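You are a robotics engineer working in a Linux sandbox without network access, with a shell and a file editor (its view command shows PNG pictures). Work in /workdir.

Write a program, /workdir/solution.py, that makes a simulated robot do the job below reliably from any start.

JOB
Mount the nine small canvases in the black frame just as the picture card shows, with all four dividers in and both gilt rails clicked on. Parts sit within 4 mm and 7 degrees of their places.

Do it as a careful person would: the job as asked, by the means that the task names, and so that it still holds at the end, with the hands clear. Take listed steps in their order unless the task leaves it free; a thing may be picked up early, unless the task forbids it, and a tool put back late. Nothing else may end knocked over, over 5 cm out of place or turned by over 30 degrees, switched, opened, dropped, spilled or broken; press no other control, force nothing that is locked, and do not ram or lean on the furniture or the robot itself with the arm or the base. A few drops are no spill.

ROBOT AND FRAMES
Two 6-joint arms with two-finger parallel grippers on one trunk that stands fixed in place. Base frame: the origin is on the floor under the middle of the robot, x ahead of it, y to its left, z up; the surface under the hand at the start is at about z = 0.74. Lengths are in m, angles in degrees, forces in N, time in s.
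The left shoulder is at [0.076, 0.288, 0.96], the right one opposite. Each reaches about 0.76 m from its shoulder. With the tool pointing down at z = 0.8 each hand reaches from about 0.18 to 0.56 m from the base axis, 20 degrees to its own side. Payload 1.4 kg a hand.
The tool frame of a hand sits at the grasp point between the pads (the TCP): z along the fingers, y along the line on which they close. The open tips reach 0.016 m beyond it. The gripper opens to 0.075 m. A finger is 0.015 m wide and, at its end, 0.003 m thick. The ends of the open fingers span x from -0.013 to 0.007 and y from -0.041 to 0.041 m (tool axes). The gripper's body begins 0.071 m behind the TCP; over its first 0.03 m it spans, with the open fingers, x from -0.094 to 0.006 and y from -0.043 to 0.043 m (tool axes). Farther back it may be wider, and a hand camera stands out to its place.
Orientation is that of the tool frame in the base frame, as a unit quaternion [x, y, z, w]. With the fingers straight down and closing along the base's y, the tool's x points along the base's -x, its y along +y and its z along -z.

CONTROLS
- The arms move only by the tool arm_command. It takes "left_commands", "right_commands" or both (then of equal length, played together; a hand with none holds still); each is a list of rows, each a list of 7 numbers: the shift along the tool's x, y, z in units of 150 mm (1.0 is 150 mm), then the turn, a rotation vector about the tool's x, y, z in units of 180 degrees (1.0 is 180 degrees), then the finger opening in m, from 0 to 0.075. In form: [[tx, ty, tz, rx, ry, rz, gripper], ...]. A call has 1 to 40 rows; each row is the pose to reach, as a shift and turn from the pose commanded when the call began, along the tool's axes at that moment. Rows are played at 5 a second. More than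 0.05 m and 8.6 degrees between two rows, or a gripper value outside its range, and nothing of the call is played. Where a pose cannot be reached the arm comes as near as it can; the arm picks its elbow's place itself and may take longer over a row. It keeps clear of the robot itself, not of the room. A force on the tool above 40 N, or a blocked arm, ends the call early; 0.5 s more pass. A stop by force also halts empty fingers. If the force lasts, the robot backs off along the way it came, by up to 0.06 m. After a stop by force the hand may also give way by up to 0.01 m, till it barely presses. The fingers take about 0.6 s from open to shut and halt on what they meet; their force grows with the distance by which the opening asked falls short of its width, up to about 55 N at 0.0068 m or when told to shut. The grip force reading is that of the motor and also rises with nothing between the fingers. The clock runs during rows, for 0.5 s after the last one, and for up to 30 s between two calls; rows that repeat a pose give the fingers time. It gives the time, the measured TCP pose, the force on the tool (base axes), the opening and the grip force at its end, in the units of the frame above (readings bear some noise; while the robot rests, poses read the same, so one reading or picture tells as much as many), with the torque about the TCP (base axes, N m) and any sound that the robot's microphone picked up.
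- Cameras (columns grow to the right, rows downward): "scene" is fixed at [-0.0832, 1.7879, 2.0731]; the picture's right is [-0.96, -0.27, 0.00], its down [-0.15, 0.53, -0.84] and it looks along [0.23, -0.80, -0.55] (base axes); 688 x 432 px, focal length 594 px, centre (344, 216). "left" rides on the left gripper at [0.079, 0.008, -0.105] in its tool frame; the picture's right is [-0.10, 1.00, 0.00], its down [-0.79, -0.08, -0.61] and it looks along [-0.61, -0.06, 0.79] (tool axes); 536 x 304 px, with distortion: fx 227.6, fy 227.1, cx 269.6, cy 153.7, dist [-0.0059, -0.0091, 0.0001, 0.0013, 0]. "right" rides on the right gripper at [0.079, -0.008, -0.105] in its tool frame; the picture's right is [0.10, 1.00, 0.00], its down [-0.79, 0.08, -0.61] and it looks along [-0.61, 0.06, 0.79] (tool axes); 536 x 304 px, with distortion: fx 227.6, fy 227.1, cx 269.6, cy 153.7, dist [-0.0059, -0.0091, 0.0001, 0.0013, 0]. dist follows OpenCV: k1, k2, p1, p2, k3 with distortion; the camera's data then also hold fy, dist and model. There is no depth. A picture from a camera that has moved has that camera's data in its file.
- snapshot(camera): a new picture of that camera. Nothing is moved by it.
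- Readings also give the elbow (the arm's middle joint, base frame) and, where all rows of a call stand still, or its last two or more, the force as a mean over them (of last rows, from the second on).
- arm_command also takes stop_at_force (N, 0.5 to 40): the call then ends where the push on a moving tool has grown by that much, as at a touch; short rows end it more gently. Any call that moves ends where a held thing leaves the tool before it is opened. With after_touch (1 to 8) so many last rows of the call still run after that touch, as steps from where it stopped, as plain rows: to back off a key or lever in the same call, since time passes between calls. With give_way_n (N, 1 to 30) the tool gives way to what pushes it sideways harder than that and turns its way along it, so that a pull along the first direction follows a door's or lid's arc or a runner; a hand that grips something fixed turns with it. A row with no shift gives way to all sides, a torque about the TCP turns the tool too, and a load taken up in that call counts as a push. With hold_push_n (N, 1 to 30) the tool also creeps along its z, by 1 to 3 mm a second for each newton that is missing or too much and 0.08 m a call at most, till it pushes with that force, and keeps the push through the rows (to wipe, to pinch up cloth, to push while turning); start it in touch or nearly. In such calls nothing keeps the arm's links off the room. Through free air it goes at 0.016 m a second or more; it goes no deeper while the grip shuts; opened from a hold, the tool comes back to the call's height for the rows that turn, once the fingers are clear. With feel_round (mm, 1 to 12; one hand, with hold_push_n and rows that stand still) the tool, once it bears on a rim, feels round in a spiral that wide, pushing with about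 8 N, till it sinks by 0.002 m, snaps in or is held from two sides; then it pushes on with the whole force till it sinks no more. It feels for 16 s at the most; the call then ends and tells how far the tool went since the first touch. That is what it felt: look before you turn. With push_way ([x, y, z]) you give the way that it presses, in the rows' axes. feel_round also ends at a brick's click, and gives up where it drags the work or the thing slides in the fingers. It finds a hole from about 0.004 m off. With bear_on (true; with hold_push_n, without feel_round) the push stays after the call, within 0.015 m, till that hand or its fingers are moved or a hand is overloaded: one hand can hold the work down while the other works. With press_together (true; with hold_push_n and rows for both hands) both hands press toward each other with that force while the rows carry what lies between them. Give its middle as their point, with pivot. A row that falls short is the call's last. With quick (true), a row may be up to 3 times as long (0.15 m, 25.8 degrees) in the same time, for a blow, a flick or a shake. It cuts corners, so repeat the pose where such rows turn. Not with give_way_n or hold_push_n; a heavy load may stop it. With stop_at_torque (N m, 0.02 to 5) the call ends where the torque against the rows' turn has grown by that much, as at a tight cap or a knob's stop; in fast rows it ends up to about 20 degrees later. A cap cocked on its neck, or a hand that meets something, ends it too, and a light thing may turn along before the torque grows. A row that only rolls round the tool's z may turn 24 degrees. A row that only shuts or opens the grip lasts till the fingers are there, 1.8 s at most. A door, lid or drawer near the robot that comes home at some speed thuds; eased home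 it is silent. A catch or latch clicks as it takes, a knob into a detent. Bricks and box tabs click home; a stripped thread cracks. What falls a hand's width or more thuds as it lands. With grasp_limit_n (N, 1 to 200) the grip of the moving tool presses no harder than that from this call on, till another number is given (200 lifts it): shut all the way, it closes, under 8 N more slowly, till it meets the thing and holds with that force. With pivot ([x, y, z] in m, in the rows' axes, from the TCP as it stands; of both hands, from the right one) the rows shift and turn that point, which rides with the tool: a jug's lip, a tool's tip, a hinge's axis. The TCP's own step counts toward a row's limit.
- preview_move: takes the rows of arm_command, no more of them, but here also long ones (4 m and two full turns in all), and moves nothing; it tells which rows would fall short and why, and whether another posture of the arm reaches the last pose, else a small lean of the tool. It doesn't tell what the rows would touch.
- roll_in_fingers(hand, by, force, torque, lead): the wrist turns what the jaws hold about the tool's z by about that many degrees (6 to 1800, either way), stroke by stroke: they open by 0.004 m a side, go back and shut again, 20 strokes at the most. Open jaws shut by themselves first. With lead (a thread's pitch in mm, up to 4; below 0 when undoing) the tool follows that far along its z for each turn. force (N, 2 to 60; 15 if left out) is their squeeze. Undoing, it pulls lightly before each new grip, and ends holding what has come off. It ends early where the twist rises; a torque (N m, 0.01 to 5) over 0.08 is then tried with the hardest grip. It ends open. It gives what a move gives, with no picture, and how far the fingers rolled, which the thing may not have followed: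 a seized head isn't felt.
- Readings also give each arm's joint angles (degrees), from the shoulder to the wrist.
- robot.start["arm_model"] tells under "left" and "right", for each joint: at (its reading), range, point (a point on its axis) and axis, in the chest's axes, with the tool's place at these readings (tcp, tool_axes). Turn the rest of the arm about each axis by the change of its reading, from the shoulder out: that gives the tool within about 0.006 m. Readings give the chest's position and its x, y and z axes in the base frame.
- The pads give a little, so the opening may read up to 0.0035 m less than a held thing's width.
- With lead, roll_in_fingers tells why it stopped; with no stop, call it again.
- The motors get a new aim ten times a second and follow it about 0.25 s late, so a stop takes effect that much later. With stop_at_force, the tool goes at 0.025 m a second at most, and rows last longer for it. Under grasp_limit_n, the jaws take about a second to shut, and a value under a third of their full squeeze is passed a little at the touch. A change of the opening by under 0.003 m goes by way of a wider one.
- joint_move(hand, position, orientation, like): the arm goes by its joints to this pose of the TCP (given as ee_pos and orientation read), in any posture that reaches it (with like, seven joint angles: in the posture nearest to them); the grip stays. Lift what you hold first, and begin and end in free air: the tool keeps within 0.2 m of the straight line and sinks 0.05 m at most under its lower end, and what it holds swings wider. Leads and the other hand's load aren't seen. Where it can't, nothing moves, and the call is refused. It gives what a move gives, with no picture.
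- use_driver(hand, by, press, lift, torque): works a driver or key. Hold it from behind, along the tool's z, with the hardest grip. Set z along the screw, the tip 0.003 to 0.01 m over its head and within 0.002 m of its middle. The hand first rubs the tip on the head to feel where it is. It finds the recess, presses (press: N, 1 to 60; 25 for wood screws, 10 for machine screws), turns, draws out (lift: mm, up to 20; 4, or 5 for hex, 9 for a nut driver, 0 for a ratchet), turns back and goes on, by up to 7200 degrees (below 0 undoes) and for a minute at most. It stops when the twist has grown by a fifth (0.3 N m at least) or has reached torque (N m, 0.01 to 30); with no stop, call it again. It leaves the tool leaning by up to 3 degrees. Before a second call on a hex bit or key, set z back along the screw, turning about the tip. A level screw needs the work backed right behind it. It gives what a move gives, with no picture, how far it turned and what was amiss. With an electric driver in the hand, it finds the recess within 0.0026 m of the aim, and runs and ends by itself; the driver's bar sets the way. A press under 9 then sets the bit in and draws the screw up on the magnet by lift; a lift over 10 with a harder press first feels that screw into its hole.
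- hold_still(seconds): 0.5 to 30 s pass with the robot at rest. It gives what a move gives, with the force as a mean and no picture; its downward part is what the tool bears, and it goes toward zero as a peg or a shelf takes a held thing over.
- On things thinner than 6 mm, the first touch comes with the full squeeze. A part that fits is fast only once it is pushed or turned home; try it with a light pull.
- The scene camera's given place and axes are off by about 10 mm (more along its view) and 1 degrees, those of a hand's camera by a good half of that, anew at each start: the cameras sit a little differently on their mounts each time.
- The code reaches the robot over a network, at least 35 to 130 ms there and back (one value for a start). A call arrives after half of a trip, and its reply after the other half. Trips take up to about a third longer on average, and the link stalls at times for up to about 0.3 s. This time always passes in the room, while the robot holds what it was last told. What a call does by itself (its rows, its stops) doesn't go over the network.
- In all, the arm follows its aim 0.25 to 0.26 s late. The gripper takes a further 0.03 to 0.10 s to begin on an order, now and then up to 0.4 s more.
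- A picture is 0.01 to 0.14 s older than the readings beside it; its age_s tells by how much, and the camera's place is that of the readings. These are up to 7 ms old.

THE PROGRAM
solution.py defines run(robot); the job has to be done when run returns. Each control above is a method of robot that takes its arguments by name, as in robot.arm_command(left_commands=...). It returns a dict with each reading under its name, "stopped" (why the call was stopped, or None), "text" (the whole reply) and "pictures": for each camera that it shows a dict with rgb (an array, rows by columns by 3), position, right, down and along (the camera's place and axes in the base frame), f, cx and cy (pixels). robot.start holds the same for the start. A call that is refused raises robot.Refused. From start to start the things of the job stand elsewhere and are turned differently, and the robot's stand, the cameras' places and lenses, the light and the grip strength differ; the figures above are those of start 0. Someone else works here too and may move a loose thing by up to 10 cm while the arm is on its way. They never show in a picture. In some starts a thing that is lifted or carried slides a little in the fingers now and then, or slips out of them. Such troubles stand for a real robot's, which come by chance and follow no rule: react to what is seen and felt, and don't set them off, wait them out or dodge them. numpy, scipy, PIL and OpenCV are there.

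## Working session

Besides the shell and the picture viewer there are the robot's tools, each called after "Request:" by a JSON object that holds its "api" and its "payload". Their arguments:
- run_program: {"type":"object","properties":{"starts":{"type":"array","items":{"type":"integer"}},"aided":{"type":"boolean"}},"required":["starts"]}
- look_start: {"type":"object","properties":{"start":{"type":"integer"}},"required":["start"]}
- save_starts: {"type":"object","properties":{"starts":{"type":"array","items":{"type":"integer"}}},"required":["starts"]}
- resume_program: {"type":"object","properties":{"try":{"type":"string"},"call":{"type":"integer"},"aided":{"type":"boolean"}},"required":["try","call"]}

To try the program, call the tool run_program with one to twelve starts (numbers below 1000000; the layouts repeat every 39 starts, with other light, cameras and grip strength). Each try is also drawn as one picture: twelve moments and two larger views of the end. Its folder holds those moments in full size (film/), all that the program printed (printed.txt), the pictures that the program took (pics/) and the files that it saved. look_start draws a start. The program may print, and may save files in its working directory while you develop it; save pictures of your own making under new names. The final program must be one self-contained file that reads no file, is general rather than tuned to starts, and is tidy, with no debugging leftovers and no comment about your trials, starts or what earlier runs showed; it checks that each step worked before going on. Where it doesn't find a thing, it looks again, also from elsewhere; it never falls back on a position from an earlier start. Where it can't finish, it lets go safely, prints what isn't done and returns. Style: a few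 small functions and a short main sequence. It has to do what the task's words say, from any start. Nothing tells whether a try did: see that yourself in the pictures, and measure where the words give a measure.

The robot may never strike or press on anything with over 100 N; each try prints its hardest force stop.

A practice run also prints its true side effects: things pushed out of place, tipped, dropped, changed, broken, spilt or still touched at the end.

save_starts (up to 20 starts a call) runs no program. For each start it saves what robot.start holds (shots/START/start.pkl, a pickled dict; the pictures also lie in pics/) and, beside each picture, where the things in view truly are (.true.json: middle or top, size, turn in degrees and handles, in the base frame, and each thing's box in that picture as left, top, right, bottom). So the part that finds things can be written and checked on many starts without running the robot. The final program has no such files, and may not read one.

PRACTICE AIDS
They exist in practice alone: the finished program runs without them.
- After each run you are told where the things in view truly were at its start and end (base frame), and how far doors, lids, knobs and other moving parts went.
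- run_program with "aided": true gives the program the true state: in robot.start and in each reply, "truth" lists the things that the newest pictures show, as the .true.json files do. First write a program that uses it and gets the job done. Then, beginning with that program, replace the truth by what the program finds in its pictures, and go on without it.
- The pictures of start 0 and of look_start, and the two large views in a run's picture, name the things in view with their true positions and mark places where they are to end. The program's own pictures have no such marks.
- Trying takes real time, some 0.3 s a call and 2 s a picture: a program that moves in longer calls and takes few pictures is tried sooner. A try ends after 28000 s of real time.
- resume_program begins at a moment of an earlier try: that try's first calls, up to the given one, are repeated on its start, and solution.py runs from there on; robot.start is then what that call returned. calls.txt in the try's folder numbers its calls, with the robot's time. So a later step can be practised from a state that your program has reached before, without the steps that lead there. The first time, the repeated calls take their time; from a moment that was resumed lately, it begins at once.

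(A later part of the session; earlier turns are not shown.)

```bash
cd /workdir; cat src/40_arm.py src/45_plan.py
```

```text
# ---------------------------------------------------------------- one arm

OPEN, TIP = 0.075, 0.016
STIFFNESS = np.array([80, 80, 80, 40, 10, 10])


def stirred(rows, radii):
    """The rows with small level circles laid over them, which free the joints from friction."""
    phases = 2 * np.pi * np.arange(len(rows)) / 3
    return [shift(*(T[:3, 3] + (radius * np.cos(phase), radius * np.sin(phase), 0)))
            @ turn(0, 0, 150 * radius * np.cos(0.75 * phase)) @ pose(T[:3, :3])
            for T, radius, phase in zip(rows, radii, phases)]


def facing(point, yaw, lean, away, angle):
    """The hand whose camera sees a point from that far, at an angle to the fingers' line."""
    hand, a = hand_at(0, 0, 0, yaw, lean), np.radians(angle)
    seen = np.array([0.079 - away * np.sin(a), 0, -0.105 + away * np.cos(a)])
    return shift(*(point - apply(hand, seen))) @ hand


LOOKS = np.array([facing(np.zeros(3), *choice) for choice in itertools.product(
    range(0, 360, 15), (-10, 0, 12, 24, 36), (0.19, 0.23, 0.27, 0.32, 0.38, 0.45), (14, 21, 28))])


class Arm:
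    """Moves one hand in true coordinates: the motors' readings corrected by joint offsets."""

    def __init__(self, robot, name, side):
        self.robot, self.name, self.side = robot, name, side
        self.base = self.read_base = np.array([0.06, 0.3 * side, 0.96])
        self.offsets, self.opening, self.heard = np.zeros(6), OPEN, ''
        self.note(robot.start)
        self.first = self.aim = self.reading
        lens = robot.start['pictures'][name]
        axes = Rotation.from_matrix(np.c_[lens['right'], lens['down'], lens['along']]).as_matrix()
        self.mount = inverse(self.reading) @ pose(axes, lens['position'])

    def note(self, reply):
        self.reply, self.gap = reply, reply[self.name + '_finger_gap']
        self.reading = pose(Rotation.from_quat(reply[self.name + '_orientation']).as_matrix(),
                            reply[self.name + '_ee_pos'])
        self.heard += str(reply.get('heard') or '')

    def corrected(self, T):
        return forward(self.base, joints(self.read_base, T) + self.offsets)

    def as_read(self, T):
        return forward(self.read_base, joints(self.base, T) - self.offsets)

    @property
    def hand(self):
        return self.corrected(self.reading)

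    @property
    def goal(self):
        return self.corrected(self.aim)

    def reaches(self, T):
        return margin(self.base, T, self.offsets)

    def around(self, radius, swing, z, yaw, lean):
        """A pose round the shoulder; angles count outward, to the arm's own side."""
        x, y, _ = apply(flat(*self.base, swing * self.side), np.array([radius, 0, 0]))
        return hand_at(x, y, z, yaw * self.side, lean)

    def within(self, T, spare=8, room=0.01):
        """The pose, drawn in until the arm reaches it and kept off the robot's body."""
        for _ in range(60):
            out = (T[:3, 3] - self.base) * [1, 1, 0]
            if room_to_trunk(T) < room:
                T = shift(0.004, 0, 0) @ T
            elif self.reaches(T) < spare:
                T = shift(*(unit(out) * 0.005 * np.sign(0.3 - np.linalg.norm(out)) - (0, 0, 0.002 * (T[2, 3] > 0.9)))) @ T
            else:
                break
        return T

    def vantage(self, points, rate=lambda eyes: 0):
        """A pose from which the points show clear of the fingers; rate weighs the camera's place."""
        hands = shift(*points.mean(0)) @ LOOKS
        cameras = hands @ self.mount
        seen = np.einsum('nji,nkj->nki', cameras[:, :3, :3], points - cameras[:, None, :3, 3])
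        across, down = np.abs(seen[..., 0]) / seen[..., 2], seen[..., 1] / seen[..., 2]
        hidden = (across > 1.05) | (down < -0.6) | (down > np.clip(across - 0.2, -0.07, 0.3))
        eyes = cameras[:, :3, 3] - points.mean(0)
        hidden |= points[:, 0] + (cameras[:, None, 0, 3] - points[:, 0]) * 0.12 / eyes[:, 2:] < 0.16
        cost = (8 * hidden.mean(1) + 10 * np.linalg.norm(eyes, axis=1) + rate(eyes)
                + np.abs(joints(self.base, hands)[:, 5] - joints(self.base, self.goal)[5]) / 300)
        free = (self.reaches(hands) > 8) & (room_to_trunk(hands) > 0.01) & (hands[:, 2, 3] > BENCH + 0.07)
        return self.within(hands[np.argmin(cost + 100 * ~free - np.minimum(self.reaches(hands), 0))])

    def look(self):
        picture = self.robot.snapshot(camera=self.name)['pictures'][self.name]
        return View(picture, self.hand, self.mount, self.gap)

    def play(self, poses, **options):
        """Plays true poses, one a row."""
        if self.reaches(np.array(poses)).min() < -3:
            raise Trouble(f'the {self.name} arm does not reach there')
        aims = [self.as_read(T) for T in poses]
        for first in range(0, len(aims), 40):
            part = aims[first:first + 40]
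            rows = [[*(to_vector(inverse(self.aim) @ T) / np.repeat([0.15, 180], 3)), self.opening]
                    for T in part]
            self.note(self.robot.arm_command(**{self.name + '_commands': rows}, **options))
            self.aim = self.reading if self.reply['stopped'] else part[-1]
            if self.reply['stopped']:
                raise Trouble(f"the {self.name} arm was stopped: {self.reply['stopped']}")

    def polar(self, T):
        x, y, z = T[:3, 3] - self.base
        swing = np.degrees(np.arctan2(y, x))
        upright = turn(0, 0, -swing) @ T @ turn(0, 180, 0)
        return np.r_[np.hypot(x, y), swing, z,
                     Rotation.from_matrix(upright[:3, :3]).as_euler('ZYX', degrees=True)]

    def path(self, start, end, step):
        """Rows from one pose to another, swinging round the shoulder."""
        a, b = self.polar(start), self.polar(end)
        length = np.linalg.norm([b[0] - a[0], np.radians(b[1] - a[1]) * max(a[0], b[0]), b[2] - a[2]])
        angle = np.linalg.norm(np.abs(b[3:] - a[3:] + [b[1] - a[1], 0, 0])) + abs(b[1] - a[1]) / 4
        return [flat(*self.base, swing) @ flat(r, 0, z, yaw) @ turn(0, lean, 0) @ turn(side, 0, 0)
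                @ turn(0, 180, 0) for r, swing, z, yaw, lean, side
                in np.linspace(a, b, int(max(length / step, angle / 7)) + 2)[1:]]

    def move(self, T, step=0.012):
        self.play(self.path(self.goal, T, step) + [T])

    def travel(self, T):
        """Goes to a pose by a way that is high enough and within reach."""
        start, rows = self.goal, []
        way = self.path(start, T, 0.025)
        spare, room = min(8, *self.reaches(np.array([start, T]))), min(0.01, *room_to_trunk(np.array([start, T])))
        for k, row in enumerate(way[:-1]):
            rise = np.clip(BENCH + 0.095 - row[2, 3], 0, 0.01 * min(k + 1, len(way) - 1 - k))
            rows += self.path(rows[-1] if rows else start, self.within(shift(0, 0, rise) @ row, spare, room), 0.04)
        self.play(rows + self.path(rows[-1] if rows else start, T, 0.04) + [T])

    def settle(self, T, tolerance):
        """Comes to rest on a pose; what the readings still show as missing is made up for."""
        rows = self.path(self.goal, T, 0.008)
        for radius, count in ((0.007, 15), (0.006, 12), (0.006, 12), (0.006, 12)):
            self.play(rows + stirred([T] * count, np.linspace(radius, 0, count)) + [T])
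            rows, miss = [], to_vector(inverse(levelled(T, T[2, 3])) @ self.hand @ inverse(T) @ levelled(T, T[2, 3]))
            if np.hypot(*miss[:2]) < tolerance and abs(miss[2]) < 0.0015 and abs(miss[5]) < 600 * tolerance:
                break
            self.aim = self.aim @ from_vector(0.7 * to_vector(inverse(self.aim) @ self.reading))

    def pressed(self, T):
        """The shift of the aim for each newton that the soft arm is to press straight down."""
        q = joints(self.base, T)
        jacobian = np.array([forward(self.base, q + np.degrees(e))[:3, 3] - T[:3, 3]
                             for e in 1e-4 * np.eye(6)]).T / 1e-4
        return -(jacobian / STIFFNESS) @ jacobian[2]

    def fingers(self, opening):
        self.opening = float(np.clip(opening, 0, OPEN))
        self.play([self.goal] * 4)

    def find_mount(self, views):
        """Finds where the camera truly sits from the outline of the open fingers."""
        shares = [(k, (j + 0.5) / n) for k, n in enumerate((14, 3, 2, 14, 12, 6)) for j in range(n)]
        points = np.array([FINGER_OUTLINE[k] * (1 - s) + FINGER_OUTLINE[k + 1] * s for k, s in shares])
        along = unit(np.array([FINGER_OUTLINE[k + 1] - FINGER_OUTLINE[k] for k, _ in shares]))
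        points = points + [0, self.gap / 2, 0]
        points, along = np.r_[points, points * [1, -1, 1]], np.r_[along, along * [-1, 1, -1]]

        def pixels(offset, points=points):
            return views[0].project(apply(inverse(self.mount), points - offset))

        image = np.mean([view.sharp for view in views], 0)
        normals = unit(pixels(0, points + 1e-4 * along) - pixels(0))[:, ::-1] * [1, -1]
        brightness = np.log(cv2.GaussianBlur(image.mean(2), (0, 0), 1.1) + 10)
        grid = np.array(list(itertools.product(np.arange(-0.018, 0.019, 0.0015), repeat=3)))
        tried = pixels(grid[:, None])
        steps = sample(brightness, tried + 2 * normals) - sample(brightness, tried - 2 * normals)
        offset = grid[np.clip(steps, -0.6, 0.6).mean(1).argmax()]
        for search in (4, 2, 2):
            found, strength = find_edges(image, pixels(offset), normals, np.ones_like(points), search)
            found, trust = pixels(offset) + found[:, None] * normals, np.minimum(strength / 40, 1)
            offset = least_squares(lambda o: trust * np.sum((found - pixels(o)) * normals, 1),
                                   offset, loss='cauchy', f_scale=0.5, x_scale=0.001).x
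        self.mount = self.rough_mount = shift(*offset) @ self.mount

    def calibrate(self, sightings, frame):
        """Solves joint offsets, base and camera mount from (reading, frame in the camera) pairs;
        gives the frame's pose and the misfit. The hand's first reading anchors the base."""
        spread = np.array([0.6, 1, 1, 3, 2, 4, 1, 1, 90] + [0.0005] * 3 + [0.4] * 3 + [0.003] * 3)
        angles = [joints(self.read_base, reading) for reading, _ in sightings]
        first = joints(self.read_base, self.first)

        def errors(scaled):
            x = scaled * spread
            self.offsets = x[:6]
            self.base = self.first[:3, 3] - forward(np.zeros(3), first + x[:6])[:3, 3] + x[15:]
            self.mount = shift(0, 0, TIP) @ from_vector(x[9:15]) @ shift(0, 0, -TIP) @ self.rough_mount
            misses = [to_vector(inverse(forward(self.base, q + x[:6])) @ frame @ flat(x[6], x[7], 0, x[8])
                                @ inverse(self.mount @ seen)) for q, (_, seen) in zip(angles, sightings)]
            return np.r_[np.ravel(misses / np.repeat([0.001, 0.25], 3)), scaled]

        best = least_squares(errors, np.zeros(len(spread)), loss='soft_l1').x
        misfit, x = np.sqrt(np.mean(errors(best)[:-len(spread)] ** 2)), best * spread
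        return frame @ flat(x[6], x[7], 0, x[8]), misfit


# ---------------------------------------------------------------- planning grips

LIFT = shift(0, 0, 0.045)
TIP_CORNERS = np.array([(x, y, z) for x, z in ((0.0055, 0.0159), (-0.0073, 0.0124)) for y in (-0.002, 0.002)])


def tip_at(point, hand):
    """The hand turned like the given one, with the fingers' lowest corner at a point."""
    corners = TIP_CORNERS @ hand[:3, :3].T
    return pose(hand[:3, :3], point - [*corners[:, :2].mean(0), corners[:, 2].min()])


def grips(shape):
    """Poses of the hand in a part's frame. Bars are held near one end, so that this end shows."""
    if shape is FRAME:
        return [turn(0, 0, side) @ tip_at(np.array([along, rim, 0.009]), hand_at(0, 0, 0, 0, lean))
                for side in (0, 90, 180, 270) for rim in (-0.107, 0.107) for along in (-0.06, 0) for lean in (0, 16, 32)]
    back = {SHORT: 0.058, LONG: 0.056, RAIL: 0.045}.get(shape)
    sides, leans = ((90, 270), range(0, 33, 8)) if back else ((0, 90, 180, 270), (-26, -13, 0, 10, 20, 30, 40))
    return [turn(0, 0, side) @ tip_at(np.array([-(back or 0.0003 * lean), 0, shape.height - 0.008]),
                                      hand_at(0, 0, 0, 0, lean)) for side in sides for lean in leans]


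def width(shape):
    """What lies between the fingers."""
    return 0.0295 if shape is FRAME else 2 * shape.half[0]


def hand_points(opening):
    """Corners of the fingers, the gripper's body and the camera, in the tool frame."""
    fingers = [(x, opening / 2 + y, z) for z, front, thick in
               ((0.014, -0.008, 0.003), (0.004, -0.015, 0.005), (-0.012, -0.029, 0.008), (-0.03, -0.045, 0.015))
               for x, y in ((0.006, thick), (front, thick), (front, 0))]
    body = [(x, y, z) for x, z in ((-0.094, -0.071), (0.096, -0.092), (0.111, -0.112)) for y in (0.012, 0.04)]
    points = np.array(fingers + body)
    return np.r_[points, points * [1, -1, 1]]


def outline(shape, room=0.0):
    """Points all over a part's underside, and some room round it."""
    x, y = (np.linspace(-half, half, int(half / 0.012) + 2) for half in shape.half + room)
    return np.array([(a, b, 0.004) for a in x for b in y])


def intrusion(poses, points, obstacles):
    """How deep the points, carried by each pose, reach into the obstacles (pose, half, height)."""
    world = np.einsum('nij,kj->nki', poses[:, :3, :3], points) + poses[:, None, :3, 3]
    depth = np.full(len(poses), -1.0)
    for T, half, height in obstacles:
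        local = apply(inverse(T), world)
        inside = np.minimum((half - np.abs(local[..., :2])).min(2), height - local[..., 2])
        depth = np.maximum(depth, inside.max(1))
    return depth


def effort(arm, hands):
    """How awkward it is for an arm to work at each of these poses."""
    spare = np.minimum(arm.reaches(hands), arm.reaches(LIFT @ hands))
    room = np.minimum(room_to_trunk(hands), room_to_trunk(LIFT @ hands))
    lean = np.degrees(np.arccos(np.clip(-hands[..., 2, 2], -1, 1)))
    cost = (np.maximum(24 - spare, 0) / 10) ** 2 + (lean / 24) ** 2 + np.maximum(0.02 - room, 0) / 0.005
    return np.where((spare > 6) & (room > 0), cost, np.inf)


def plan_hop(arms, shape, now, goals, spots, obstacles, banned=()):
    """The first move on the cheapest way from now to one of the goals, maybe by way of spots
    where the part is set down and taken anew: (cost, arm, grip, target, is it the goal)."""
    options = [(arm, G) for arm in arms for G in grips(shape)]
    first, last = np.zeros((2, len(options)))
    ends, between = np.zeros(len(options), int), np.zeros((len(options), len(spots)))
    for k, (arm, G) in enumerate(options):
        def cost(poses, weight=1):
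            hands = np.array(poses) @ G
            allowed = [not any(arm is who and np.abs(hand - T).max() < 0.01 for who, T in banned)
                       for hand in hands] if banned else True
            return np.where(allowed, weight * effort(arm, hands), np.inf)

        cramped = intrusion((now @ G)[None], hand_points(width(shape) + 0.012), obstacles)[0]
        first[k] = cost([now])[0] + max(cramped + 0.003, 0) / 0.001
        at_goals = cost(goals, 2)
        last[k], ends[k] = at_goals.min(), at_goals.argmin()
        between[k] = cost(spots) if len(spots) else 0
    ahead = np.full(len(spots), np.inf)
    for _ in range(3):
        onward = np.minimum(last, (between + ahead).min(1, initial=np.inf))
        ahead = 2 + (between + onward[:, None]).min(0)
    total = first[:, None] + np.c_[last, between + ahead]
    k, way = np.unravel_index(total.argmin(), total.shape)
    return total[k, way], *options[k], spots[way - 1] if way else goals[ends[k]], way == 0
```

```bash
cd /workdir; cat src/50_bench.py src/60_job.py
```

```text
# ---------------------------------------------------------------- what lies where

SEARCH = ((0.28, -45, 0.96, -30, 0), (0.42, -35, 0.96, -30, 0), (0.42, -25, 0.96, -10, 15),
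          (0.22, -30, 0.96, -60, -8), (0.45, -40, 0.96, -45, 15))
SURVEY = ((0.28, -50, 0.94, -20, -8), (0.42, -30, 0.94, -15, 6), (0.42, -4, 0.94, 0, 6),
          (0.42, 22, 0.94, 10, 6), (0.22, 40, 0.94, 10, -8), (0.2, -10, 0.94, 0, -8))
CLOSER = tuple((radius, swing, 0.88, swing + 30, lean) for radius, lean in ((0.5, 12), (0.36, 0), (0.24, -8))
               for swing in (-45, -15, 15))
CARD_VIEWS = ((0.33, -25, 1.02, -28, 45), (0.4, -35, 0.98, -20, 45), (0.4, -10, 1.0, -45, 45))
CALIBRATION = ((0, 0, 0.3), (-60, 0, 0.25), (-25, 22, 0.3), (0, 28, 0.42), (0, 10, 0.42), (0, 22, 0.24),
               (60, 0, 0.25), (0, 0, 0.21))
PARKED = (0.26, 55, 0.96, 55, 0)


class Part:
    """A loose part has a pose on the bench; a mounted one has a place in the frame."""

    def __init__(self, shape):
        self.shape, self.pose, self.place = shape, None, None
        self.quality, self.just_found, self.askew, self.banned = 0.0, False, False, []


class Bench:
    """The two arms and what they have seen of the frame, the card and the parts."""

    def __init__(self, robot):
        self.arms = self.left, self.right = Arm(robot, 'left', 1), Arm(robot, 'right', -1)
        self.parts = [Part(shape) for shape in (SHORT, SHORT, LONG, LONG, *CANVASES, RAIL, RAIL)]
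        self.places = {SHORT: [flat(x, 0, 0.006, 0) for x in (-0.033, 0.033)],
                       LONG: [flat(0, y, 0.006, 90) for y in (-0.033, 0.033)],
                       RAIL: [flat(x, 0, 0.016, 0) for x in (-0.107, 0.107)]}
        self.frame, self.body, self.fixed, self.edge, self.busy = None, FRAME, [], None, set(self.arms)

    def use(self, arm):
        """Parks the arms that are not this one."""
        for other in self.busy - {arm}:
            other.travel(other.around(*PARKED))
        self.busy = {arm} - {None}
        return arm

    def look_from(self, arm, choice):
        self.use(arm).travel(arm.within(arm.around(*choice)))
        return arm.look()

    def look_at(self, points, rate=lambda eyes: 0):
        """A picture of the points by the arm that sees them best."""
        arm = min(self.arms, key=lambda arm: np.linalg.norm(points.mean(0) - arm.base) - 0.15 * (arm in self.busy))
        self.use(arm).opening = 0
        arm.travel(arm.vantage(points, rate))
        return arm.look()

    def set_place(self, part, place):
        """Notes that a part is mounted, or no longer; the frame's model then shows that."""
        part.place, bars, canvases = place, frame_boxes(), []
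        for other in self.parts:
            if other.place is not None:
                (bars if other.shape in BARS else canvases).extend(other.shape.boxes_at(other.place))
        self.body = Shape('frame', bars, 0.004, loose=canvases)

    def loose(self, but=None):
        return [part for part in self.parts if part.place is None and part.pose is not None and part is not but]

    def scene(self, part):
        """The bodies that may lie beside a part or hide it."""
        return [(self.body, self.frame)] + [(other.shape, other.pose) for other in self.loose(part)
                                            if distance(other.pose, part.pose) < 0.15]

    def obstacles(self, but=None):
        return (self.fixed + [(part.pose, part.shape.half, part.shape.height) for part in self.loose(but)]
                + [(self.frame @ part.place, part.shape.half, part.shape.height)
                   for part in self.parts if part.place is not None])

    def free_spots(self, part, avoid=()):
        """Poses where a part may be set down: on the bench, and for bars on the frame's rim."""
        shape = part.shape
        poses = np.array([flat(x, y, BENCH, yaw_of(self.frame) + yaw)
                          for x in np.arange(max(self.edge + 0.04, 0.24), 0.52, 0.028)
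                          for y in np.arange(-0.46, 0.44, 0.04)
                          for yaw in (range(0, 180, 15) if shape in BARS else range(0, 360, 30))])
        obstacles = self.obstacles(part) + [(T, FRAME.half, FRAME.height) for T in (self.frame, *avoid)]
        points = np.einsum('nij,kj->nki', poses[:, :3, :3], outline(shape)) + poses[:, None, :3, 3]
        free = ((intrusion(poses, outline(shape), obstacles) < -0.018)
                & (points[..., 0].min(1) > self.edge + 0.01) & (np.abs(points[..., 1]).max(1) < 0.5))
        rims = [self.frame @ flat(0, y, 0.016, 90) for y in (-0.111, 0.111) if shape in BARS and not len(avoid)]
        return list(poses[free]) + [T for T in rims if all(distance(T, other.pose) > 0.05 for other in self.loose(part))]

    def calibrate(self, arm):
        """Finds the frame, and from many views of it how the arm and its camera truly stand."""
        TAG[0] = 'calibrate'  # DEV
        views = [self.look_from(arm, choice) for choice in SEARCH[:3]]
        arm.find_mount(views)
        arm.opening = 0
        for view in itertools.chain(views, (self.look_from(arm, choice) for choice in 2 * SEARCH)):
            frame, quality = find_frame(view, FRAME, view.on_plane([268, 110], BENCH)[0], 1)
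            if quality < 0.6:
                continue
            centre, sightings, misfit = frame[:3, 3], [], np.inf
            bearing = np.degrees(np.arctan2(*(centre - arm.base)[1::-1]))
            for yaw, lean, away in CALIBRATION:
                arm.travel(arm.within(facing(centre, bearing + yaw, lean, away, 28)))
                view = arm.look()
                seen, quality = (view.fit(FRAME, frame, [0.015] * 3 + [4] * 3, (), (16, 10, 6, 4, 3, 2))
                                 if sightings else find_frame(view, FRAME, centre, 1))
                if quality > 0.5:
                    sightings.append((arm.reading, inverse(view.camera) @ seen))
                    frame, misfit = arm.calibrate(sightings, levelled(frame if sightings[1:] else seen, BENCH))
            say('calibrate', arm.name, len(sightings), '%.2f' % misfit, arm.offsets, mm(frame))  # DEV
            if len(sightings) >= 6 and misfit < 2.5:
                self.frame = frame
                return
        raise Trouble(f'the {arm.name} camera does not find the frame')

    def see_frame(self, view, held=()):
        """Corrects the frame's pose from a picture; tells whether it is where it was thought."""
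        for slack, searches in ((1, (12, 8, 5, 3, 2)), (3, (24, 20, 14, 10, 6, 4, 2))):
            seen, quality = view.fit(self.body, self.frame, (0.005 * slack, 0.005 * slack, 0.004, 1, 1, 1.5 * slack),
                                     held, searches)
            say('    frame %.2f' % quality, mm(inverse(self.frame) @ seen))  # DEV
            if quality > 0.55:
                self.frame = seen
                return True
        return False

    def heights_at(self, T):
        """The heights above the bench that a stray part may lie at here."""
        near = (distance(T, self.frame) < 0.24, any(distance(T, part.pose) < 0.1 for part in self.loose()))
        return BENCH + np.array([0.006, 0.016, 0.028] if near[0] else [0.011, 0.022] if near[1] else [])

    def find_frame_again(self, arm):
        """Looks for the frame from above; what the hand holds stays in it."""
        TAG[0] = 'frame again'  # DEV
        for choice in 2 * SEARCH:
            view = self.look_from(arm, choice)
            frame, quality = find_frame(view, self.body, self.frame[:3, 3], 0.2)
            say('  frame again %.2f' % quality)  # DEV
            if quality > 0.55:
                self.frame = frame
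                return
        raise Trouble('the frame is not found')

    def read_card(self):
        TAG[0] = 'card'  # DEV
        views = []
        for choice in CARD_VIEWS:
            views += [self.look_from(arm, choice) for arm in (self.right, self.left)]
            card = find_card(views)
            order = read_card(views, card)
            if order:
                self.places.update({shape: [flat(*cell, 0.006, 0)] for shape, cell in zip(order, CELLS)})
                self.fixed.append((card @ shift(0.056, 0.018, 0), np.array([0.21, 0.098]), 0.265))
                return
        raise Trouble('the picture card is not read')

    def detect(self, view, parts, heights=lambda T: ()):
        """Looks for these parts in a picture, and keeps the best sighting of each."""
        middle, shapes = view.on_plane([268, 90], BENCH)[0], {part.shape for part in parts}
        found = [(shape, *find_canvas(view, shape, middle, 0.35, z))
                 for shape in CANVASES if shape in shapes for z in (BENCH, *heights(self.frame))]
        for kinds in ((SHORT, LONG), (RAIL,)):
            found += find_bars(view, kinds, middle, 0.3, heights) if shapes & set(kinds) else []
        for shape, T, quality in sorted(found, key=lambda item: -item[2]):
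            if (quality < (0.4 if shape in BARS else 0.7) or abs(T[1, 3]) > 0.68
                    or intrusion(T[None], np.zeros((1, 3)), self.fixed[:1])[0] > 0.03):
                continue
            rivals = [part for part in self.parts if shape in BARS and part.shape in BARS and part.pose is not None
                      and same_bar(part.pose if part.place is None else self.frame @ part.place, T)]
            mine = [part for part in parts if part.shape is shape]
            if mine and all(part in parts and part.quality < quality for part in rivals):
                for part in rivals:
                    part.pose, part.quality = None, 0.0
                part = min(mine, key=lambda part: part.quality)
                if quality > part.quality:
                    part.pose, part.quality = T, quality

    def survey(self):
        """Finds the parts, the rest under the dividers and the bench's near edge."""
        TAG[0] = 'survey'  # DEV
        views = []
        for arm in self.arms:
            for choice in SURVEY:
                views.append(self.look_from(arm, choice))
                self.detect(views[-1], [part for part in self.parts if part.quality < 0.85 and
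                                        (part.pose is None or (part.shape in BARS) == (arm is self.left))])
        self.edge = find_bench_edge(views)
        for part in self.parts:
            if part.pose is None:
                self.locate(part)
            if part.shape in BARS and part.pose[2, 3] > BENCH + 0.007:
                self.fixed.append((levelled(part.pose, BENCH), np.array([0.022, 0.07]), 0.012))
            report(self, part, views)  # DEV

    def locate(self, part, *hints):
        """Looks for a part that is not where it was thought: near the hints first, then all over."""
        TAG[0] = 'locate'  # DEV
        square = np.array([(x, y, 0) for x in (-0.11, 0.11) for y in (-0.11, 0.11)])
        part.pose, part.quality = None, 0.0
        for view in itertools.chain((self.look_at(square + (*T[:2, 3], BENCH)) for T in hints),
                                    (self.look_from(arm, choice) for choices in (SURVEY, CLOSER)
                                     for arm in sorted(self.arms, key=lambda arm: arm not in self.busy) for choice in choices)):
            self.detect(view, [part], self.heights_at)
            if part.pose is not None:
                part.just_found, part.askew = True, part.pose[2, 3] > BENCH + 0.004 or distance(part.pose, self.frame) < 0.15
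                say('  located', part.shape.name, mm(part.pose), '%.2f' % part.quality)  # DEV
                return
        raise Trouble(f'a {part.shape.name} is not found')


def same_bar(A, B):
    between = inverse(A) @ B
    return abs(between[0, 3]) < 0.014 and abs(between[1, 3]) < 0.12 and abs(between[0, 0]) > 0.9


# ---------------------------------------------------------------- handling the parts

# A stroke is a list of (rows, across, height over the rim, roll, pitch, push, stir, sweep) in mm,
# degrees and N. A divider dips one lower edge into its slots and is led against their walls.
DIVIDER_STROKE = ((0, -2, 5, 10, 0, 0, 3, 0), (6, -2, -1, 10, 1.5, 0.5, 3, 0), (7, -2, -2, 10, 2.2, 1, 2, 5),
                  (7, -1, -2, 10, 2.6, 1, 2, 5), (12, 6, -3, 10, 3.5, 1.5, 2, 4), (9, 3, -6, 2, 4.2, 2.5, 3, 3),
                  (6, 0, -10, 0, 4.5, 3, 3, 0), (3, 0, -10, 0, 4.5, 2, 0, 0))
CANVAS_STROKE = ((0, 0, 4, 0, 0, 0, 3, 0), (9, 0, -3, 0, 0, 0, 4, 0), (9, 0, -10, 0, 0, 1.5, 5, 0),
                 (3, 0, -10, 0, 0, 1, 0, 0))
RAIL_STROKE = ((0, 0, 4, 0, 0, 0, 3, 0), (9, 0, -2, 0, 0.7, 0, 4, 0), (12, 0, -7, 0, 1.5, 1.5, 5, 0),
               (9, 0, -7, 0, 2, 8, 4, 0), (3, 0, -7, 0, 2, 8, 0, 0), (3, 0, -7, 0, 2, 1, 0, 0))
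STROKES = {SHORT: (0.01, DIVIDER_STROKE), LONG: (0.005, DIVIDER_STROKE), RAIL: (0.007, RAIL_STROKE)}


class Hold:
    """A part in a hand. Its axes are turned so that x points the way that the hand faces."""

    def __init__(self, arm, part, grip):
        self.arm, self.part, self.shape = arm, part, part.shape
        self.facing = turn(0, 0, 90 * round(yaw_of(grip) / 90))
        self.in_hand = inverse(grip)

    @property
    def pose(self):
        return self.arm.hand @ self.in_hand

    def hand_for(self, T):
        return T @ inverse(self.in_hand)

    def spread(self, along, across, up, roll, pitch, yaw):
        crosswise = abs(self.facing[0, 0]) < 0.5
        return (across, along, up, pitch, roll, yaw) if crosswise else (along, across, up, roll, pitch, yaw)

    def see(self, view, others):
        """Corrects how the part lies in the fingers from a picture."""
        if abs(self.arm.gap - width(self.shape) + 0.001) > 0.0035:
            raise Trouble(f'the {self.shape.name} is not in the fingers')
        spread = self.spread(0.002, 0.001, 0.0003, 0.3, 0.3, 1) if self.shape in BARS else self.spread(0.002, 0.001, 0.001, 0.5, 2, 1)
        seen, quality = view.fit(self.shape, self.pose, spread, others, (8, 5, 3, 2, 2))
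        say('    held %.2f' % quality, mm(inverse(self.pose @ self.facing) @ seen @ self.facing), 'n', view.n)  # DEV
        if quality > 0.4:
            self.in_hand = inverse(view.hand) @ seen

    def level(self):
        """Takes the part to have turned level between the pads, as it does when pressed down."""
        about = levelled(self.arm.hand, self.arm.hand[2, 3] - 0.012)
        pitch = to_vector(inverse(about) @ self.pose @ self.facing)[4]
        self.in_hand = inverse(self.arm.hand) @ about @ turn(0, -pitch, 0) @ inverse(about) @ self.pose

    def release(self):
        self.arm.fingers(width(self.shape) + 0.006)
        self.part.pose = self.pose
        self.arm.move(LIFT @ self.arm.goal)


def see_loose(bench, view, part):
    """Corrects a loose part's pose from close by; tells whether it was seen."""
    if part.shape in BARS:
        seen, quality = fit_bar(view, part.shape, part.pose, 0.004 if part.askew else 0.015, bench.scene(part))
    else:
        tilt = 5 if part.askew else 0.5
        seen, quality = view.fit(part.shape, part.pose, (0.01, 0.01, 0.005, tilt, tilt, 4), bench.scene(part), (20, 14, 8, 5, 3, 2))
        quality = min(quality, 0.4 + match_motif(view, part.shape, seen @ shift(0, 0, 0.022), 1)[0])
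    say('    loose %.2f' % quality, mm(inverse(part.pose) @ seen), 'n', view.n)  # DEV
    trusted, part.just_found = part.just_found, False
    if quality > 0.5:
        part.pose = seen
    return quality > 0.5 or trusted


def pick(bench, arm, part, grip):
    """Takes a part and lifts it; gives None where it turns out to lie elsewhere."""
    TAG[0] = 'pick ' + part.shape.name  # DEV
    shape, planned = part.shape, part.pose
    openings = width(shape) + np.array([0.018, 0.012, 0.007])
    depths = [intrusion((planned @ grip)[None], hand_points(o), bench.obstacles(part))[0] for o in openings]
    bench.use(arm).opening = openings[np.argmin(np.maximum(depths, -0.003))]
    arm.travel(LIFT @ planned @ grip)
    if not see_loose(bench, arm.look(), part):
        bench.locate(part, planned)
        return None
    if np.abs(part.pose - planned)[:2, :2].max() > 0.15 or distance(part.pose, planned) > 0.015:
        return None
    hold = Hold(arm, part, grip)
    for _ in range(2):
        arm.settle(levelled(part.pose, part.pose[2, 3]) @ grip, 0.0015)
        view = arm.look()
        seen, quality = view.fit(shape, part.pose, (0.003, 0.003, 0.002, 0.3, 0.3, 2), bench.scene(part), (6, 4, 2, 2))
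        miss = to_vector(inverse(arm.hand @ inverse(grip) @ hold.facing) @ (seen if quality > 0.4 else part.pose) @ hold.facing)
        say('    at %.2f' % quality, mm(from_vector(miss)), 'n', view.n)  # DEV
        if np.abs(miss[:3]).max() < 0.003:
            break
        part.pose = seen
    hold.in_hand = inverse(grip) @ hold.facing @ from_vector(miss * [1, 0, 1, 0, 1, 0]) @ inverse(hold.facing)
    arm.fingers(0)
    arm.move(LIFT @ arm.goal)
    hold.see(arm.look(), bench.scene(part))
    return hold


def line_up(bench, hold, place, tolerance):
    """Brings the held part to a pose in the frame by sight; tells whether the frame was there."""
    arm = hold.arm
    for attempt in range(4):
        view = arm.look()
        if not bench.see_frame(view, [(hold.shape, hold.pose)]):
            return False
        hold.see(view, [(bench.body, bench.frame)])
        miss = to_vector(inverse(bench.frame @ place) @ hold.pose)
        say('   line up', attempt, mm(from_vector(miss)))  # DEV
        if np.hypot(*miss[:2]) < tolerance and abs(miss[2]) < 0.002 and abs(np.radians(miss[5])) * hold.shape.half[1] < tolerance:
            break
        arm.settle(hold.hand_for(bench.frame @ place), 0.6 * tolerance)
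    return True


def set_down(bench, hold, spot):
    """Sets the held part down on the bench or the frame's rim."""
    TAG[0] = 'set down ' + hold.shape.name  # DEV
    arm, on_rim = hold.arm, spot[2, 3] > BENCH + 0.008
    arm.travel(hold.hand_for(LIFT @ spot))
    if on_rim:
        place = inverse(bench.frame) @ spot
        if not line_up(bench, hold, shift(0, 0, 0.008) @ place, 0.002):
            bench.find_frame_again(arm)
            return set_down(bench, hold, best_spot(bench, hold))
        spot = bench.frame @ place
    else:
        arm.settle(hold.hand_for(shift(0, 0, 0.008) @ spot), 0.003)
    down = hold.hand_for(spot)
    arm.play(stirred(arm.path(arm.goal, shift(*2 * arm.pressed(down)) @ down, 0.002), [0.003] * 20) + [shift(*arm.pressed(down)) @ down] * 2)
    say('   set down', mm(inverse(spot) @ hold.pose))  # DEV
    hold.release()
    hold.part.pose, hold.part.askew = levelled(hold.part.pose, spot[2, 3]), False


def best_spot(bench, hold):
    spots = np.array(bench.free_spots(hold.part))
    return spots[np.argmin(effort(hold.arm, hold.hand_for(spots)) + 5 * np.linalg.norm(spots[:, :3, 3] - hold.pose[:3, 3], axis=1))]


def insert(bench, hold, place):
    """Lines the held part up with its place and works it in; tells whether it went down."""
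    TAG[0] = 'insert ' + hold.shape.name  # DEV
    arm, (rim, keys) = hold.arm, STROKES.get(hold.shape, (0.01, CANVAS_STROKE))
    rows = np.concatenate([np.linspace(a[1:], b[1:], b[0] + 1)[:-1] for a, b in zip(keys, keys[1:])])
    wall = np.sign(apply(inverse(bench.frame @ place @ hold.facing), arm.base)[1])
    pivot = shift((inverse(hold.in_hand @ hold.facing))[0, 3], wall * hold.shape.half[0], 0.005 * (hold.shape is LONG))
    arm.travel(hold.hand_for(LIFT @ bench.frame @ place))
    for attempt in range(2 if keys is DIVIDER_STROKE else 3):
        way = [place @ hold.facing @ shift(sweep / 1000 * np.sin(k * 0.9), wall * across / 1000, max(rim + height / 1000, 0))
               @ pivot @ turn(-wall * roll, pitch, 0) @ inverse(pivot) @ inverse(hold.facing)
               for k, (across, height, roll, pitch, _, _, sweep) in enumerate(rows)]
        if attempt:
            arm.move(hold.hand_for(shift(0, 0, 0.006) @ bench.frame @ way[0]))
        if not line_up(bench, hold, way[0], 0.0007):
            arm.move(LIFT @ arm.goal)
            bench.find_frame_again(arm)
            return False
        give, arm.heard = arm.pressed(arm.hand), ''
        hands = [shift(*push * give) @ hold.hand_for(bench.frame @ T) for T, push in zip(way, rows[:, 4])]
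        arm.play(stirred(hands, rows[:, 5] / 1000 * (1 + attempt / 2)))
        hold.level()
        view = arm.look()
        bench.see_frame(view, [(hold.shape, hold.pose)])
        miss = to_vector(inverse(bench.frame @ place @ hold.facing) @ hold.pose @ hold.facing)
        say('   stroke', attempt, mm(from_vector(miss)), arm.heard, truth_in_frame(view, hold.shape, place), 'n', view.n)  # DEV
        if miss[2] < 0.45 * rim:
            return True
    arm.move(LIFT @ arm.goal)
    return False


def sits(bench, part, place):
    """Whether a part is seen to sit in its place: a part that lies too high shows off to a side."""
    TAG[0] = 'check ' + part.shape.name  # DEV
    shape = part.shape
    points = apply(bench.frame @ place, outline(shape, 0.015))
    for side in (1, -1) if shape in BARS else (0,):
        across = (bench.frame @ place)[:3, 0] * side
        view = bench.look_at(points, lambda eyes: 4 * abs(side) * np.abs(unit(eyes) @ across - 0.5))
        if not bench.see_frame(view, [(shape, bench.frame @ place)]):
            return False
        seat, others = bench.frame @ place, [(bench.body, bench.frame)]
        if shape in BARS:
            seen, quality = view.fit(shape, seat, (0.004, 0.002, 0.0001, 0.05, 0.05, 2), others, (8, 5, 3, 2))
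        else:
            seen, quality = view.fit(shape, seat, (0.003, 0.003, 0.004, 5, 5, 3), others, (8, 5, 3, 2))
        corners = np.array([(x, y, shape.height) for x in (-shape.half[0], shape.half[0]) for y in (-shape.half[1], shape.half[1])])
        off = np.abs(apply(inverse(seat) @ seen, corners) - corners).max(0)
        say('   sits %.2f' % quality, off * 1000, 'obl %.2f' % (unit(view.camera[:3, 3] - seat[:3, 3]) @ seat[:3, 0]), truth_in_frame(view, shape, place), 'n', view.n)  # DEV
        if quality < 0.4 or (off[0] > 0.0018 if shape in BARS else off.max() > 0.003):
            return False
    return True


def fetch(bench, part):
    """Draws a canvas that is too far to grasp nearer, with the shut fingers on its top."""
    TAG[0] = 'fetch ' + part.shape.name  # DEV
    arm = min(bench.arms, key=lambda arm: np.linalg.norm(part.pose[:3, 3] - arm.base))
    if not see_loose(bench, bench.look_at(apply(part.pose, outline(part.shape, 0.03))), part):
        return bench.locate(part, part.pose)
    bench.use(arm).opening = 0
    out = (part.pose[:3, 3] - arm.base) * [1, 1, 0]
    bearing, length = np.degrees(np.arctan2(out[1], out[0])), min(np.linalg.norm(out) - 0.53, 0.1)
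    top = part.pose[:3, 3] + (0, 0, part.shape.height) - 0.006 * unit(out)
    hands = np.array([tip_at(top, hand_at(0, 0, 0, bearing, lean) @ turn(0, 0, roll))
                      for lean in range(20, 71, 5) for roll in (-90, 0, 90)])
    depth = intrusion(hands, hand_points(0)[-12:], bench.obstacles(part) + [(flat(0, 0, BENCH, 0), 9, 0.02)])
    cost = np.maximum(12 - np.minimum(arm.reaches(hands), arm.reaches(LIFT @ hands)), 0) + 100 * (depth > 0) + np.arange(len(hands)) / 30
    hand = hands[cost.argmin()]
    say('   fetch', mm(part.pose), cost.min(), cost.argmin(), arm.reaches(hand))  # DEV
    arm.travel(LIFT @ hand)
    arm.settle(shift(0, 0, 0.008) @ hand, 0.003)
    start, end = (shift(*2 * arm.pressed(T)) @ T for T in (hand, shift(*-length * unit(out)) @ hand))
    arm.play(arm.path(arm.goal, start, 0.006) + [start] * 2 + arm.path(start, end, 0.006) + [end] * 2)
    arm.move(LIFT @ shift(*-length * unit(out)) @ hand)
    bench.locate(part, shift(*-length * unit(out)) @ part.pose)


def goals(bench, part):
    """The places in the frame that are open for a part."""
    taken = [other.place for other in bench.parts if other.place is not None and other.shape is part.shape]
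    return [place @ turn(0, 0, yaw) for place in bench.places[part.shape] for yaw in ((0, 180) if part.shape in BARS else (0,))
            if all(distance(place, other) > 0.01 for other in taken)]


def plan(bench, part, targets, spots):
    frame = [(bench.frame, FRAME.half, FRAME.height)] if part.pose[2, 3] < BENCH + 0.004 else []
    return plan_hop(bench.arms, part.shape, part.pose, targets, spots, bench.obstacles(part) + frame, part.banned)


def mount(bench, part):
    """Brings one part into its place, in as many moves and attempts as it takes."""
    for _ in range(14):
        spots = bench.free_spots(part)
        cost, arm, grip, target, final = plan(bench, part, *(spots, []) if part.askew else ([bench.frame @ T for T in goals(bench, part)], spots))
        final &= not part.askew
        say('%.0f' % max(a.reply['time_s'] for a in bench.arms), 'PLAN', part.shape.name, '%.1f' % cost, arm.name, 'side %.0f lean %.0f' % (yaw_of(grip), 180 - tilt_of(grip)), mm(part.pose)[[0, 1, 2, 5]], mm(target)[[0, 1, 2, 5]], final)  # DEV
        try:
            if cost > 16 and part.shape in CANVASES and np.linalg.norm((part.pose[:3, 3] - bench.right.base)[:2]) > 0.6:
                fetch(bench, part)
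                continue
            if cost == np.inf:
                break
            place = min(goals(bench, part), key=lambda T: np.abs(bench.frame @ T - target).sum())
            hold = pick(bench, arm, part, grip)
            if hold and not final:
                set_down(bench, hold, target)
            elif hold and not insert(bench, hold, place):
                set_down(bench, hold, best_spot(bench, hold))
            elif hold:
                hold.release()
                if sits(bench, part, place):
                    return bench.set_place(part, place)
                part.pose, part.askew = bench.frame @ shift(0, 0, 0.002) @ place, True
        except Trouble as trouble:
            say('  TROUBLE', trouble)  # DEV
            arm.fingers(arm.gap + 0.008)
            where = arm.hand
            arm.move(arm.within(LIFT @ arm.hand))
            bench.locate(part, where, part.pose)
    raise Trouble(f'a {part.shape.name} does not go into its place')


def draw_frame_near(bench):
    """Slides the frame to where both arms work well, after clearing its way."""
    for _ in range(12):
        frame, x = bench.frame, max(0.38, bench.edge + 0.11)
        if x - 0.025 < frame[0, 3] < x + 0.04:
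            return
        options = []
        for y in np.arange(-0.06, 0.061, 0.02):
            way = np.array([shift(share * (x - frame[0, 3]), share * y, 0) @ frame for share in np.linspace(0.3, 1, 5)])
            blocking = [part for part in bench.loose() if part.pose[2, 3] < BENCH + 0.007
                        and intrusion(way, outline(FRAME), [(part.pose, part.shape.half, part.shape.height)]).max() > -0.008]
            blocked = intrusion(way, outline(FRAME), bench.fixed).max() > -0.008
            options.append((len(blocking) + abs(way[-1, 1, 3] + 0.01) / 0.04 + 100 * blocked, way, blocking))
        _, way, blocking = min(options, key=lambda option: option[0])
        say('DRAW', mm(frame), mm(way[-1]), [part.shape.name for part in blocking])  # DEV
        if blocking:
            part = min(blocking, key=lambda part: part.pose[1, 3])
            _, arm, grip, spot, _ = plan(bench, part, bench.free_spots(part, way), [])
            hold = pick(bench, arm, part, grip)
            if hold:
                set_down(bench, hold, spot)
            continue
        TAG[0] = 'draw frame'  # DEV
        _, arm, grip, _, _ = plan_hop(bench.arms, FRAME, frame, way[-1:], [], bench.obstacles())
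        bench.use(arm).opening = width(FRAME) + 0.014
        arm.travel(LIFT @ frame @ grip)
        if not bench.see_frame(arm.look()):
            bench.find_frame_again(arm)
            continue
        arm.settle(levelled(bench.frame, bench.frame[2, 3]) @ grip, 0.002)
        arm.fingers(0)
        in_hand = inverse(arm.hand) @ bench.frame
        arm.play([shift(*share * (way[-1] - frame)[:3, 3]) @ arm.goal for share in [*np.linspace(0, 1, 25), 1, 1]])
        arm.fingers(width(FRAME) + 0.014)
        bench.frame = levelled(arm.hand @ in_hand, BENCH)
        arm.move(LIFT @ arm.goal)
        if not bench.see_frame(arm.look()):
            bench.find_frame_again(arm)


def run(robot):
    bench = Bench(robot)
    for arm in bench.arms:
        bench.calibrate(arm)
    bench.read_card()
    bench.survey()
    draw_frame_near(bench)
    for part in sorted(bench.parts, key=lambda part: (SHORT, LONG, None, RAIL).index(part.shape if part.shape in BARS else None)
                       + (part.shape in CANVASES) * 0.5 * np.linalg.norm(part.pose[:3, 3] - bench.right.base)):
        mount(bench, part)
    bench.use(None)
```

View /workdir/start0/pics/000_scene.png

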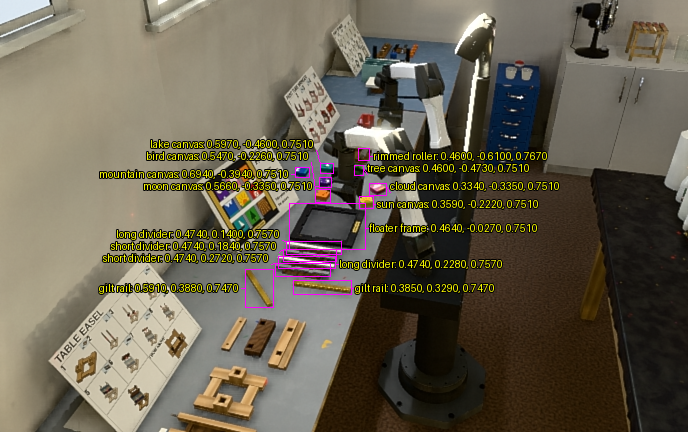

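```bash
cd /workdir; cat lg.sh pv.py sub.py lib_dev.py; ls runs | tail -20; ls runs/022_start7; ./lg.sh 022_start7 | tail -80
```

```text
#!/bin/bash
# condensed log
grep -v "frame 0.[6-9]\|held [01].[06-9]\|  seen \|line up 0" runs/$1/log.txt | cut -c1-${2:-150}
exec(open('dev.py').read())
import sys
d=glob.glob('runs/'+sys.argv[1])[0]; V=views(d); K=1.5 if len(sys.argv)<9 else 1
ims=[]
for k in sys.argv[2:]:
    im=cv2.resize(mkview(V[int(k)]).picture['rgb'],None,fx=K,fy=K,interpolation=cv2.INTER_CUBIC); im=(255*(im/255.)**.7).astype(np.uint8)
    cv2.putText(im,k+' '+V[int(k)]['tag'],(4,14),0,.5,(255,255,0)); ims.append(im)
wr('v/a.png',grid(ims,2 if K>1 else 3))
def sub(p,*pairs):
    p='/workdir/src/'+p; s=open(p).read()
    for a,b in pairs:
        assert s.count(a)==1,(p,a,s.count(a)); s=s.replace(a,b)
    open(p,'w').write(s)
import pickle, json, numpy as np, cv2
def load(s): return pickle.load(open(f'/workdir/shots/{s}/start.pkl','rb'))
def truth(s): return json.load(open(f'/workdir/shots/{s}/pics/000_scene.true.json'))['things']
def save(n,rgb): cv2.imwrite(f'/workdir/v/{n}.png',rgb[...,::-1])
def up(a,k): return cv2.resize(a,None,fx=k,fy=k,interpolation=cv2.INTER_CUBIC)
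def grid(ims,c):
    h=max(i.shape[0] for i in ims); w=max(i.shape[1] for i in ims)
    r=(len(ims)+c-1)//c
    o=np.zeros((r*h,c*w,3),np.uint8)
    for k,i in enumerate(ims): o[k//c*h:k//c*h+i.shape[0],k%c*w:k%c*w+i.shape[1]]=i
    return o
def alltruth(s):
    out=[]
    for c in ('scene','left','right'):
        for t in json.load(open(f'/workdir/shots/{s}/pics/000_{c}.true.json'))['things']:
            if not any(o['name']==t['name'] and o['centre']==t['centre'] for o in out): out.append(t)
    return out
016_start23
017_start0
017_start11
017_start18
017_start23
017_start37
017_start5
018_start11
018_start18
018_start5
019_start18
019_start5
020_start0
020_start23
021_start0
021_start23
022_start0
022_start23
022_start3
022_start7
calls.txt
film
film.png
log.txt
pics
printed.txt
solution.py
views.pkl
   TEXT right stops so far: 1
   TEXT right stops so far: 1
   TEXT right stops so far: 1
   TEXT right heard: snap | stops so far: 1
   stroke 0 [ 2.62 -0.82 -3.33 -0.72  0.18  0.22] snap TRUE(-2 -0 z 0..1 yaw 0) n 204
   TEXT right stops so far: 1
   TEXT right stops so far: 1
   TEXT right stops so far: 1
    frame 1.00 [-0.01 -1.42 -0.49  0.47 -0.51  0.25]
   sits 0.81 [1.92 0.13 0.07] obl 0.52 TRUE(-1 0 z 0..0 yaw 0) n 205
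1326 PLAN gilt rail 4.7 right side -90 lean 0 [364.74 -60.94 757.56 164.32] [ 380.   -260.    740.    179.32] False
   TEXT right stops so far: 1
    loose 0.88 [-1.08 -1.34 -2.48 -0.03 -0.42 -0.15] n 206
   TEXT right stops so far: 1
    at 0.78 [-0.31  0.93 -0.44  0.61  0.27  0.45] n 207
   TEXT right heard: pop | stops so far: 1
   TEXT right heard: snap | stops so far: 1
   TEXT right stops so far: 1
   TEXT right stops so far: 1
   TEXT right stops so far: 1
   TEXT right stops so far: 1
   TEXT right stops so far: 1
   TEXT right stops so far: 1
   set down [-3.23 -2.19 10.98  0.05  0.93  0.01]
   TEXT right stops so far: 2, the hardest at 40 N | stopped in row 1 (right hand): the force on the tool passed its limit at 40 N (the readings are f
  TROUBLE the right arm was stopped: stopped in row 1 (right hand): the force on the tool passed its limit at 40 N (the readings are from after the st
   TEXT right stops so far: 2, the hardest at 40 N
   TEXT right stops so far: 2, the hardest at 40 N
   TEXT right stops so far: 2, the hardest at 40 N
   TEXT right stops so far: 2, the hardest at 40 N
   TEXT right stops so far: 2, the hardest at 40 N
  located gilt rail [ 391.71 -260.12  741.07    0.11    0.38   -0.62] 0.74
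1373 PLAN gilt rail 0.0 right side 90 lean 0 [ 391.71 -260.12  741.07   -0.62] [364.74 -60.95 755.56 -15.68] True
   TEXT right stops so far: 2, the hardest at 40 N
    loose 0.41 [-3.34  5.42  2.49 -0.09 -0.99 -0.52] n 212
   TEXT right heard: pop | stops so far: 2, the hardest at 40 N
   TEXT right stops so far: 2, the hardest at 40 N
   TEXT right stops so far: 2, the hardest at 40 N
   TEXT right stops so far: 2, the hardest at 40 N
    at 0.00 [-1.21 19.69 -3.96  4.12 -0.17 -0.81] n 213
   TEXT right stops so far: 2, the hardest at 40 N
   TEXT right stops so far: 2, the hardest at 40 N
   TEXT right stops so far: 2, the hardest at 40 N
   TEXT right stops so far: 2, the hardest at 40 N
    at 0.00 [ 9.49  1.22 -0.96  0.55 -2.34  0.44] n 214
   TEXT right stops so far: 2, the hardest at 40 N
   TEXT right stops so far: 2, the hardest at 40 N
  TROUBLE the gilt rail is not in the fingers
   TEXT right stops so far: 2, the hardest at 40 N
   TEXT right stops so far: 2, the hardest at 40 N
   TEXT right stops so far: 2, the hardest at 40 N
  located gilt rail [ 580.06 -298.47  752.96    0.01    0.05  110.95] 0.54
1415 PLAN gilt rail 53.7 right side -90 lean 32 [ 580.06 -298.47  752.96  110.95] [ 436.   -140.    740.    179.32] False
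   TEXT right stops so far: 2, the hardest at 40 N
    loose 0.00 [-0.28  0.19  0.    0.   -0.    0.07] n 217
   TEXT right stops so far: 2, the hardest at 40 N
Traceback (most recent call last):
  File "<string>", line 69, in run
  File "/workdir/src/60_job.py", line 317, in run
    mount(bench, part)
    ~~~~~^^^^^^^^^^^^^
  File "/workdir/src/60_job.py", line 249, in mount
    hold = pick(bench, arm, part, grip)
  File "/workdir/src/60_job.py", line 88, in pick
    arm.settle(levelled(part.pose, part.pose[2, 3]) @ grip, 0.0015)
    ~~~~~~~~~~^^^^^^^^^^^^^^^^^^^^^^^^^^^^^^^^^^^^^^^^^^^^^^^^^^^^^
  File "/workdir/src/40_arm.py", line 146, in settle
    self.play(rows + stirred([T] * count, np.linspace(radius, 0, count)) + [T])
    ~~~~~~~~~^^^^^^^^^^^^^^^^^^^^^^^^^^^^^^^^^^^^^^^^^^^^^^^^^^^^^^^^^^^^^^^^^^
  File "/workdir/src/40_arm.py", line 108, in play
    self.note(self.robot.arm_command(**{self.name + '_commands': rows}, **options))
              ~~~~~~~~~~~~~~~~~~~~~~^^^^^^^^^^^^^^^^^^^^^^^^^^^^^^^^^^^^^^^^^^^^^^
Refused: row 1 steps farther than a row can; nothing moved

END cpu 45
```

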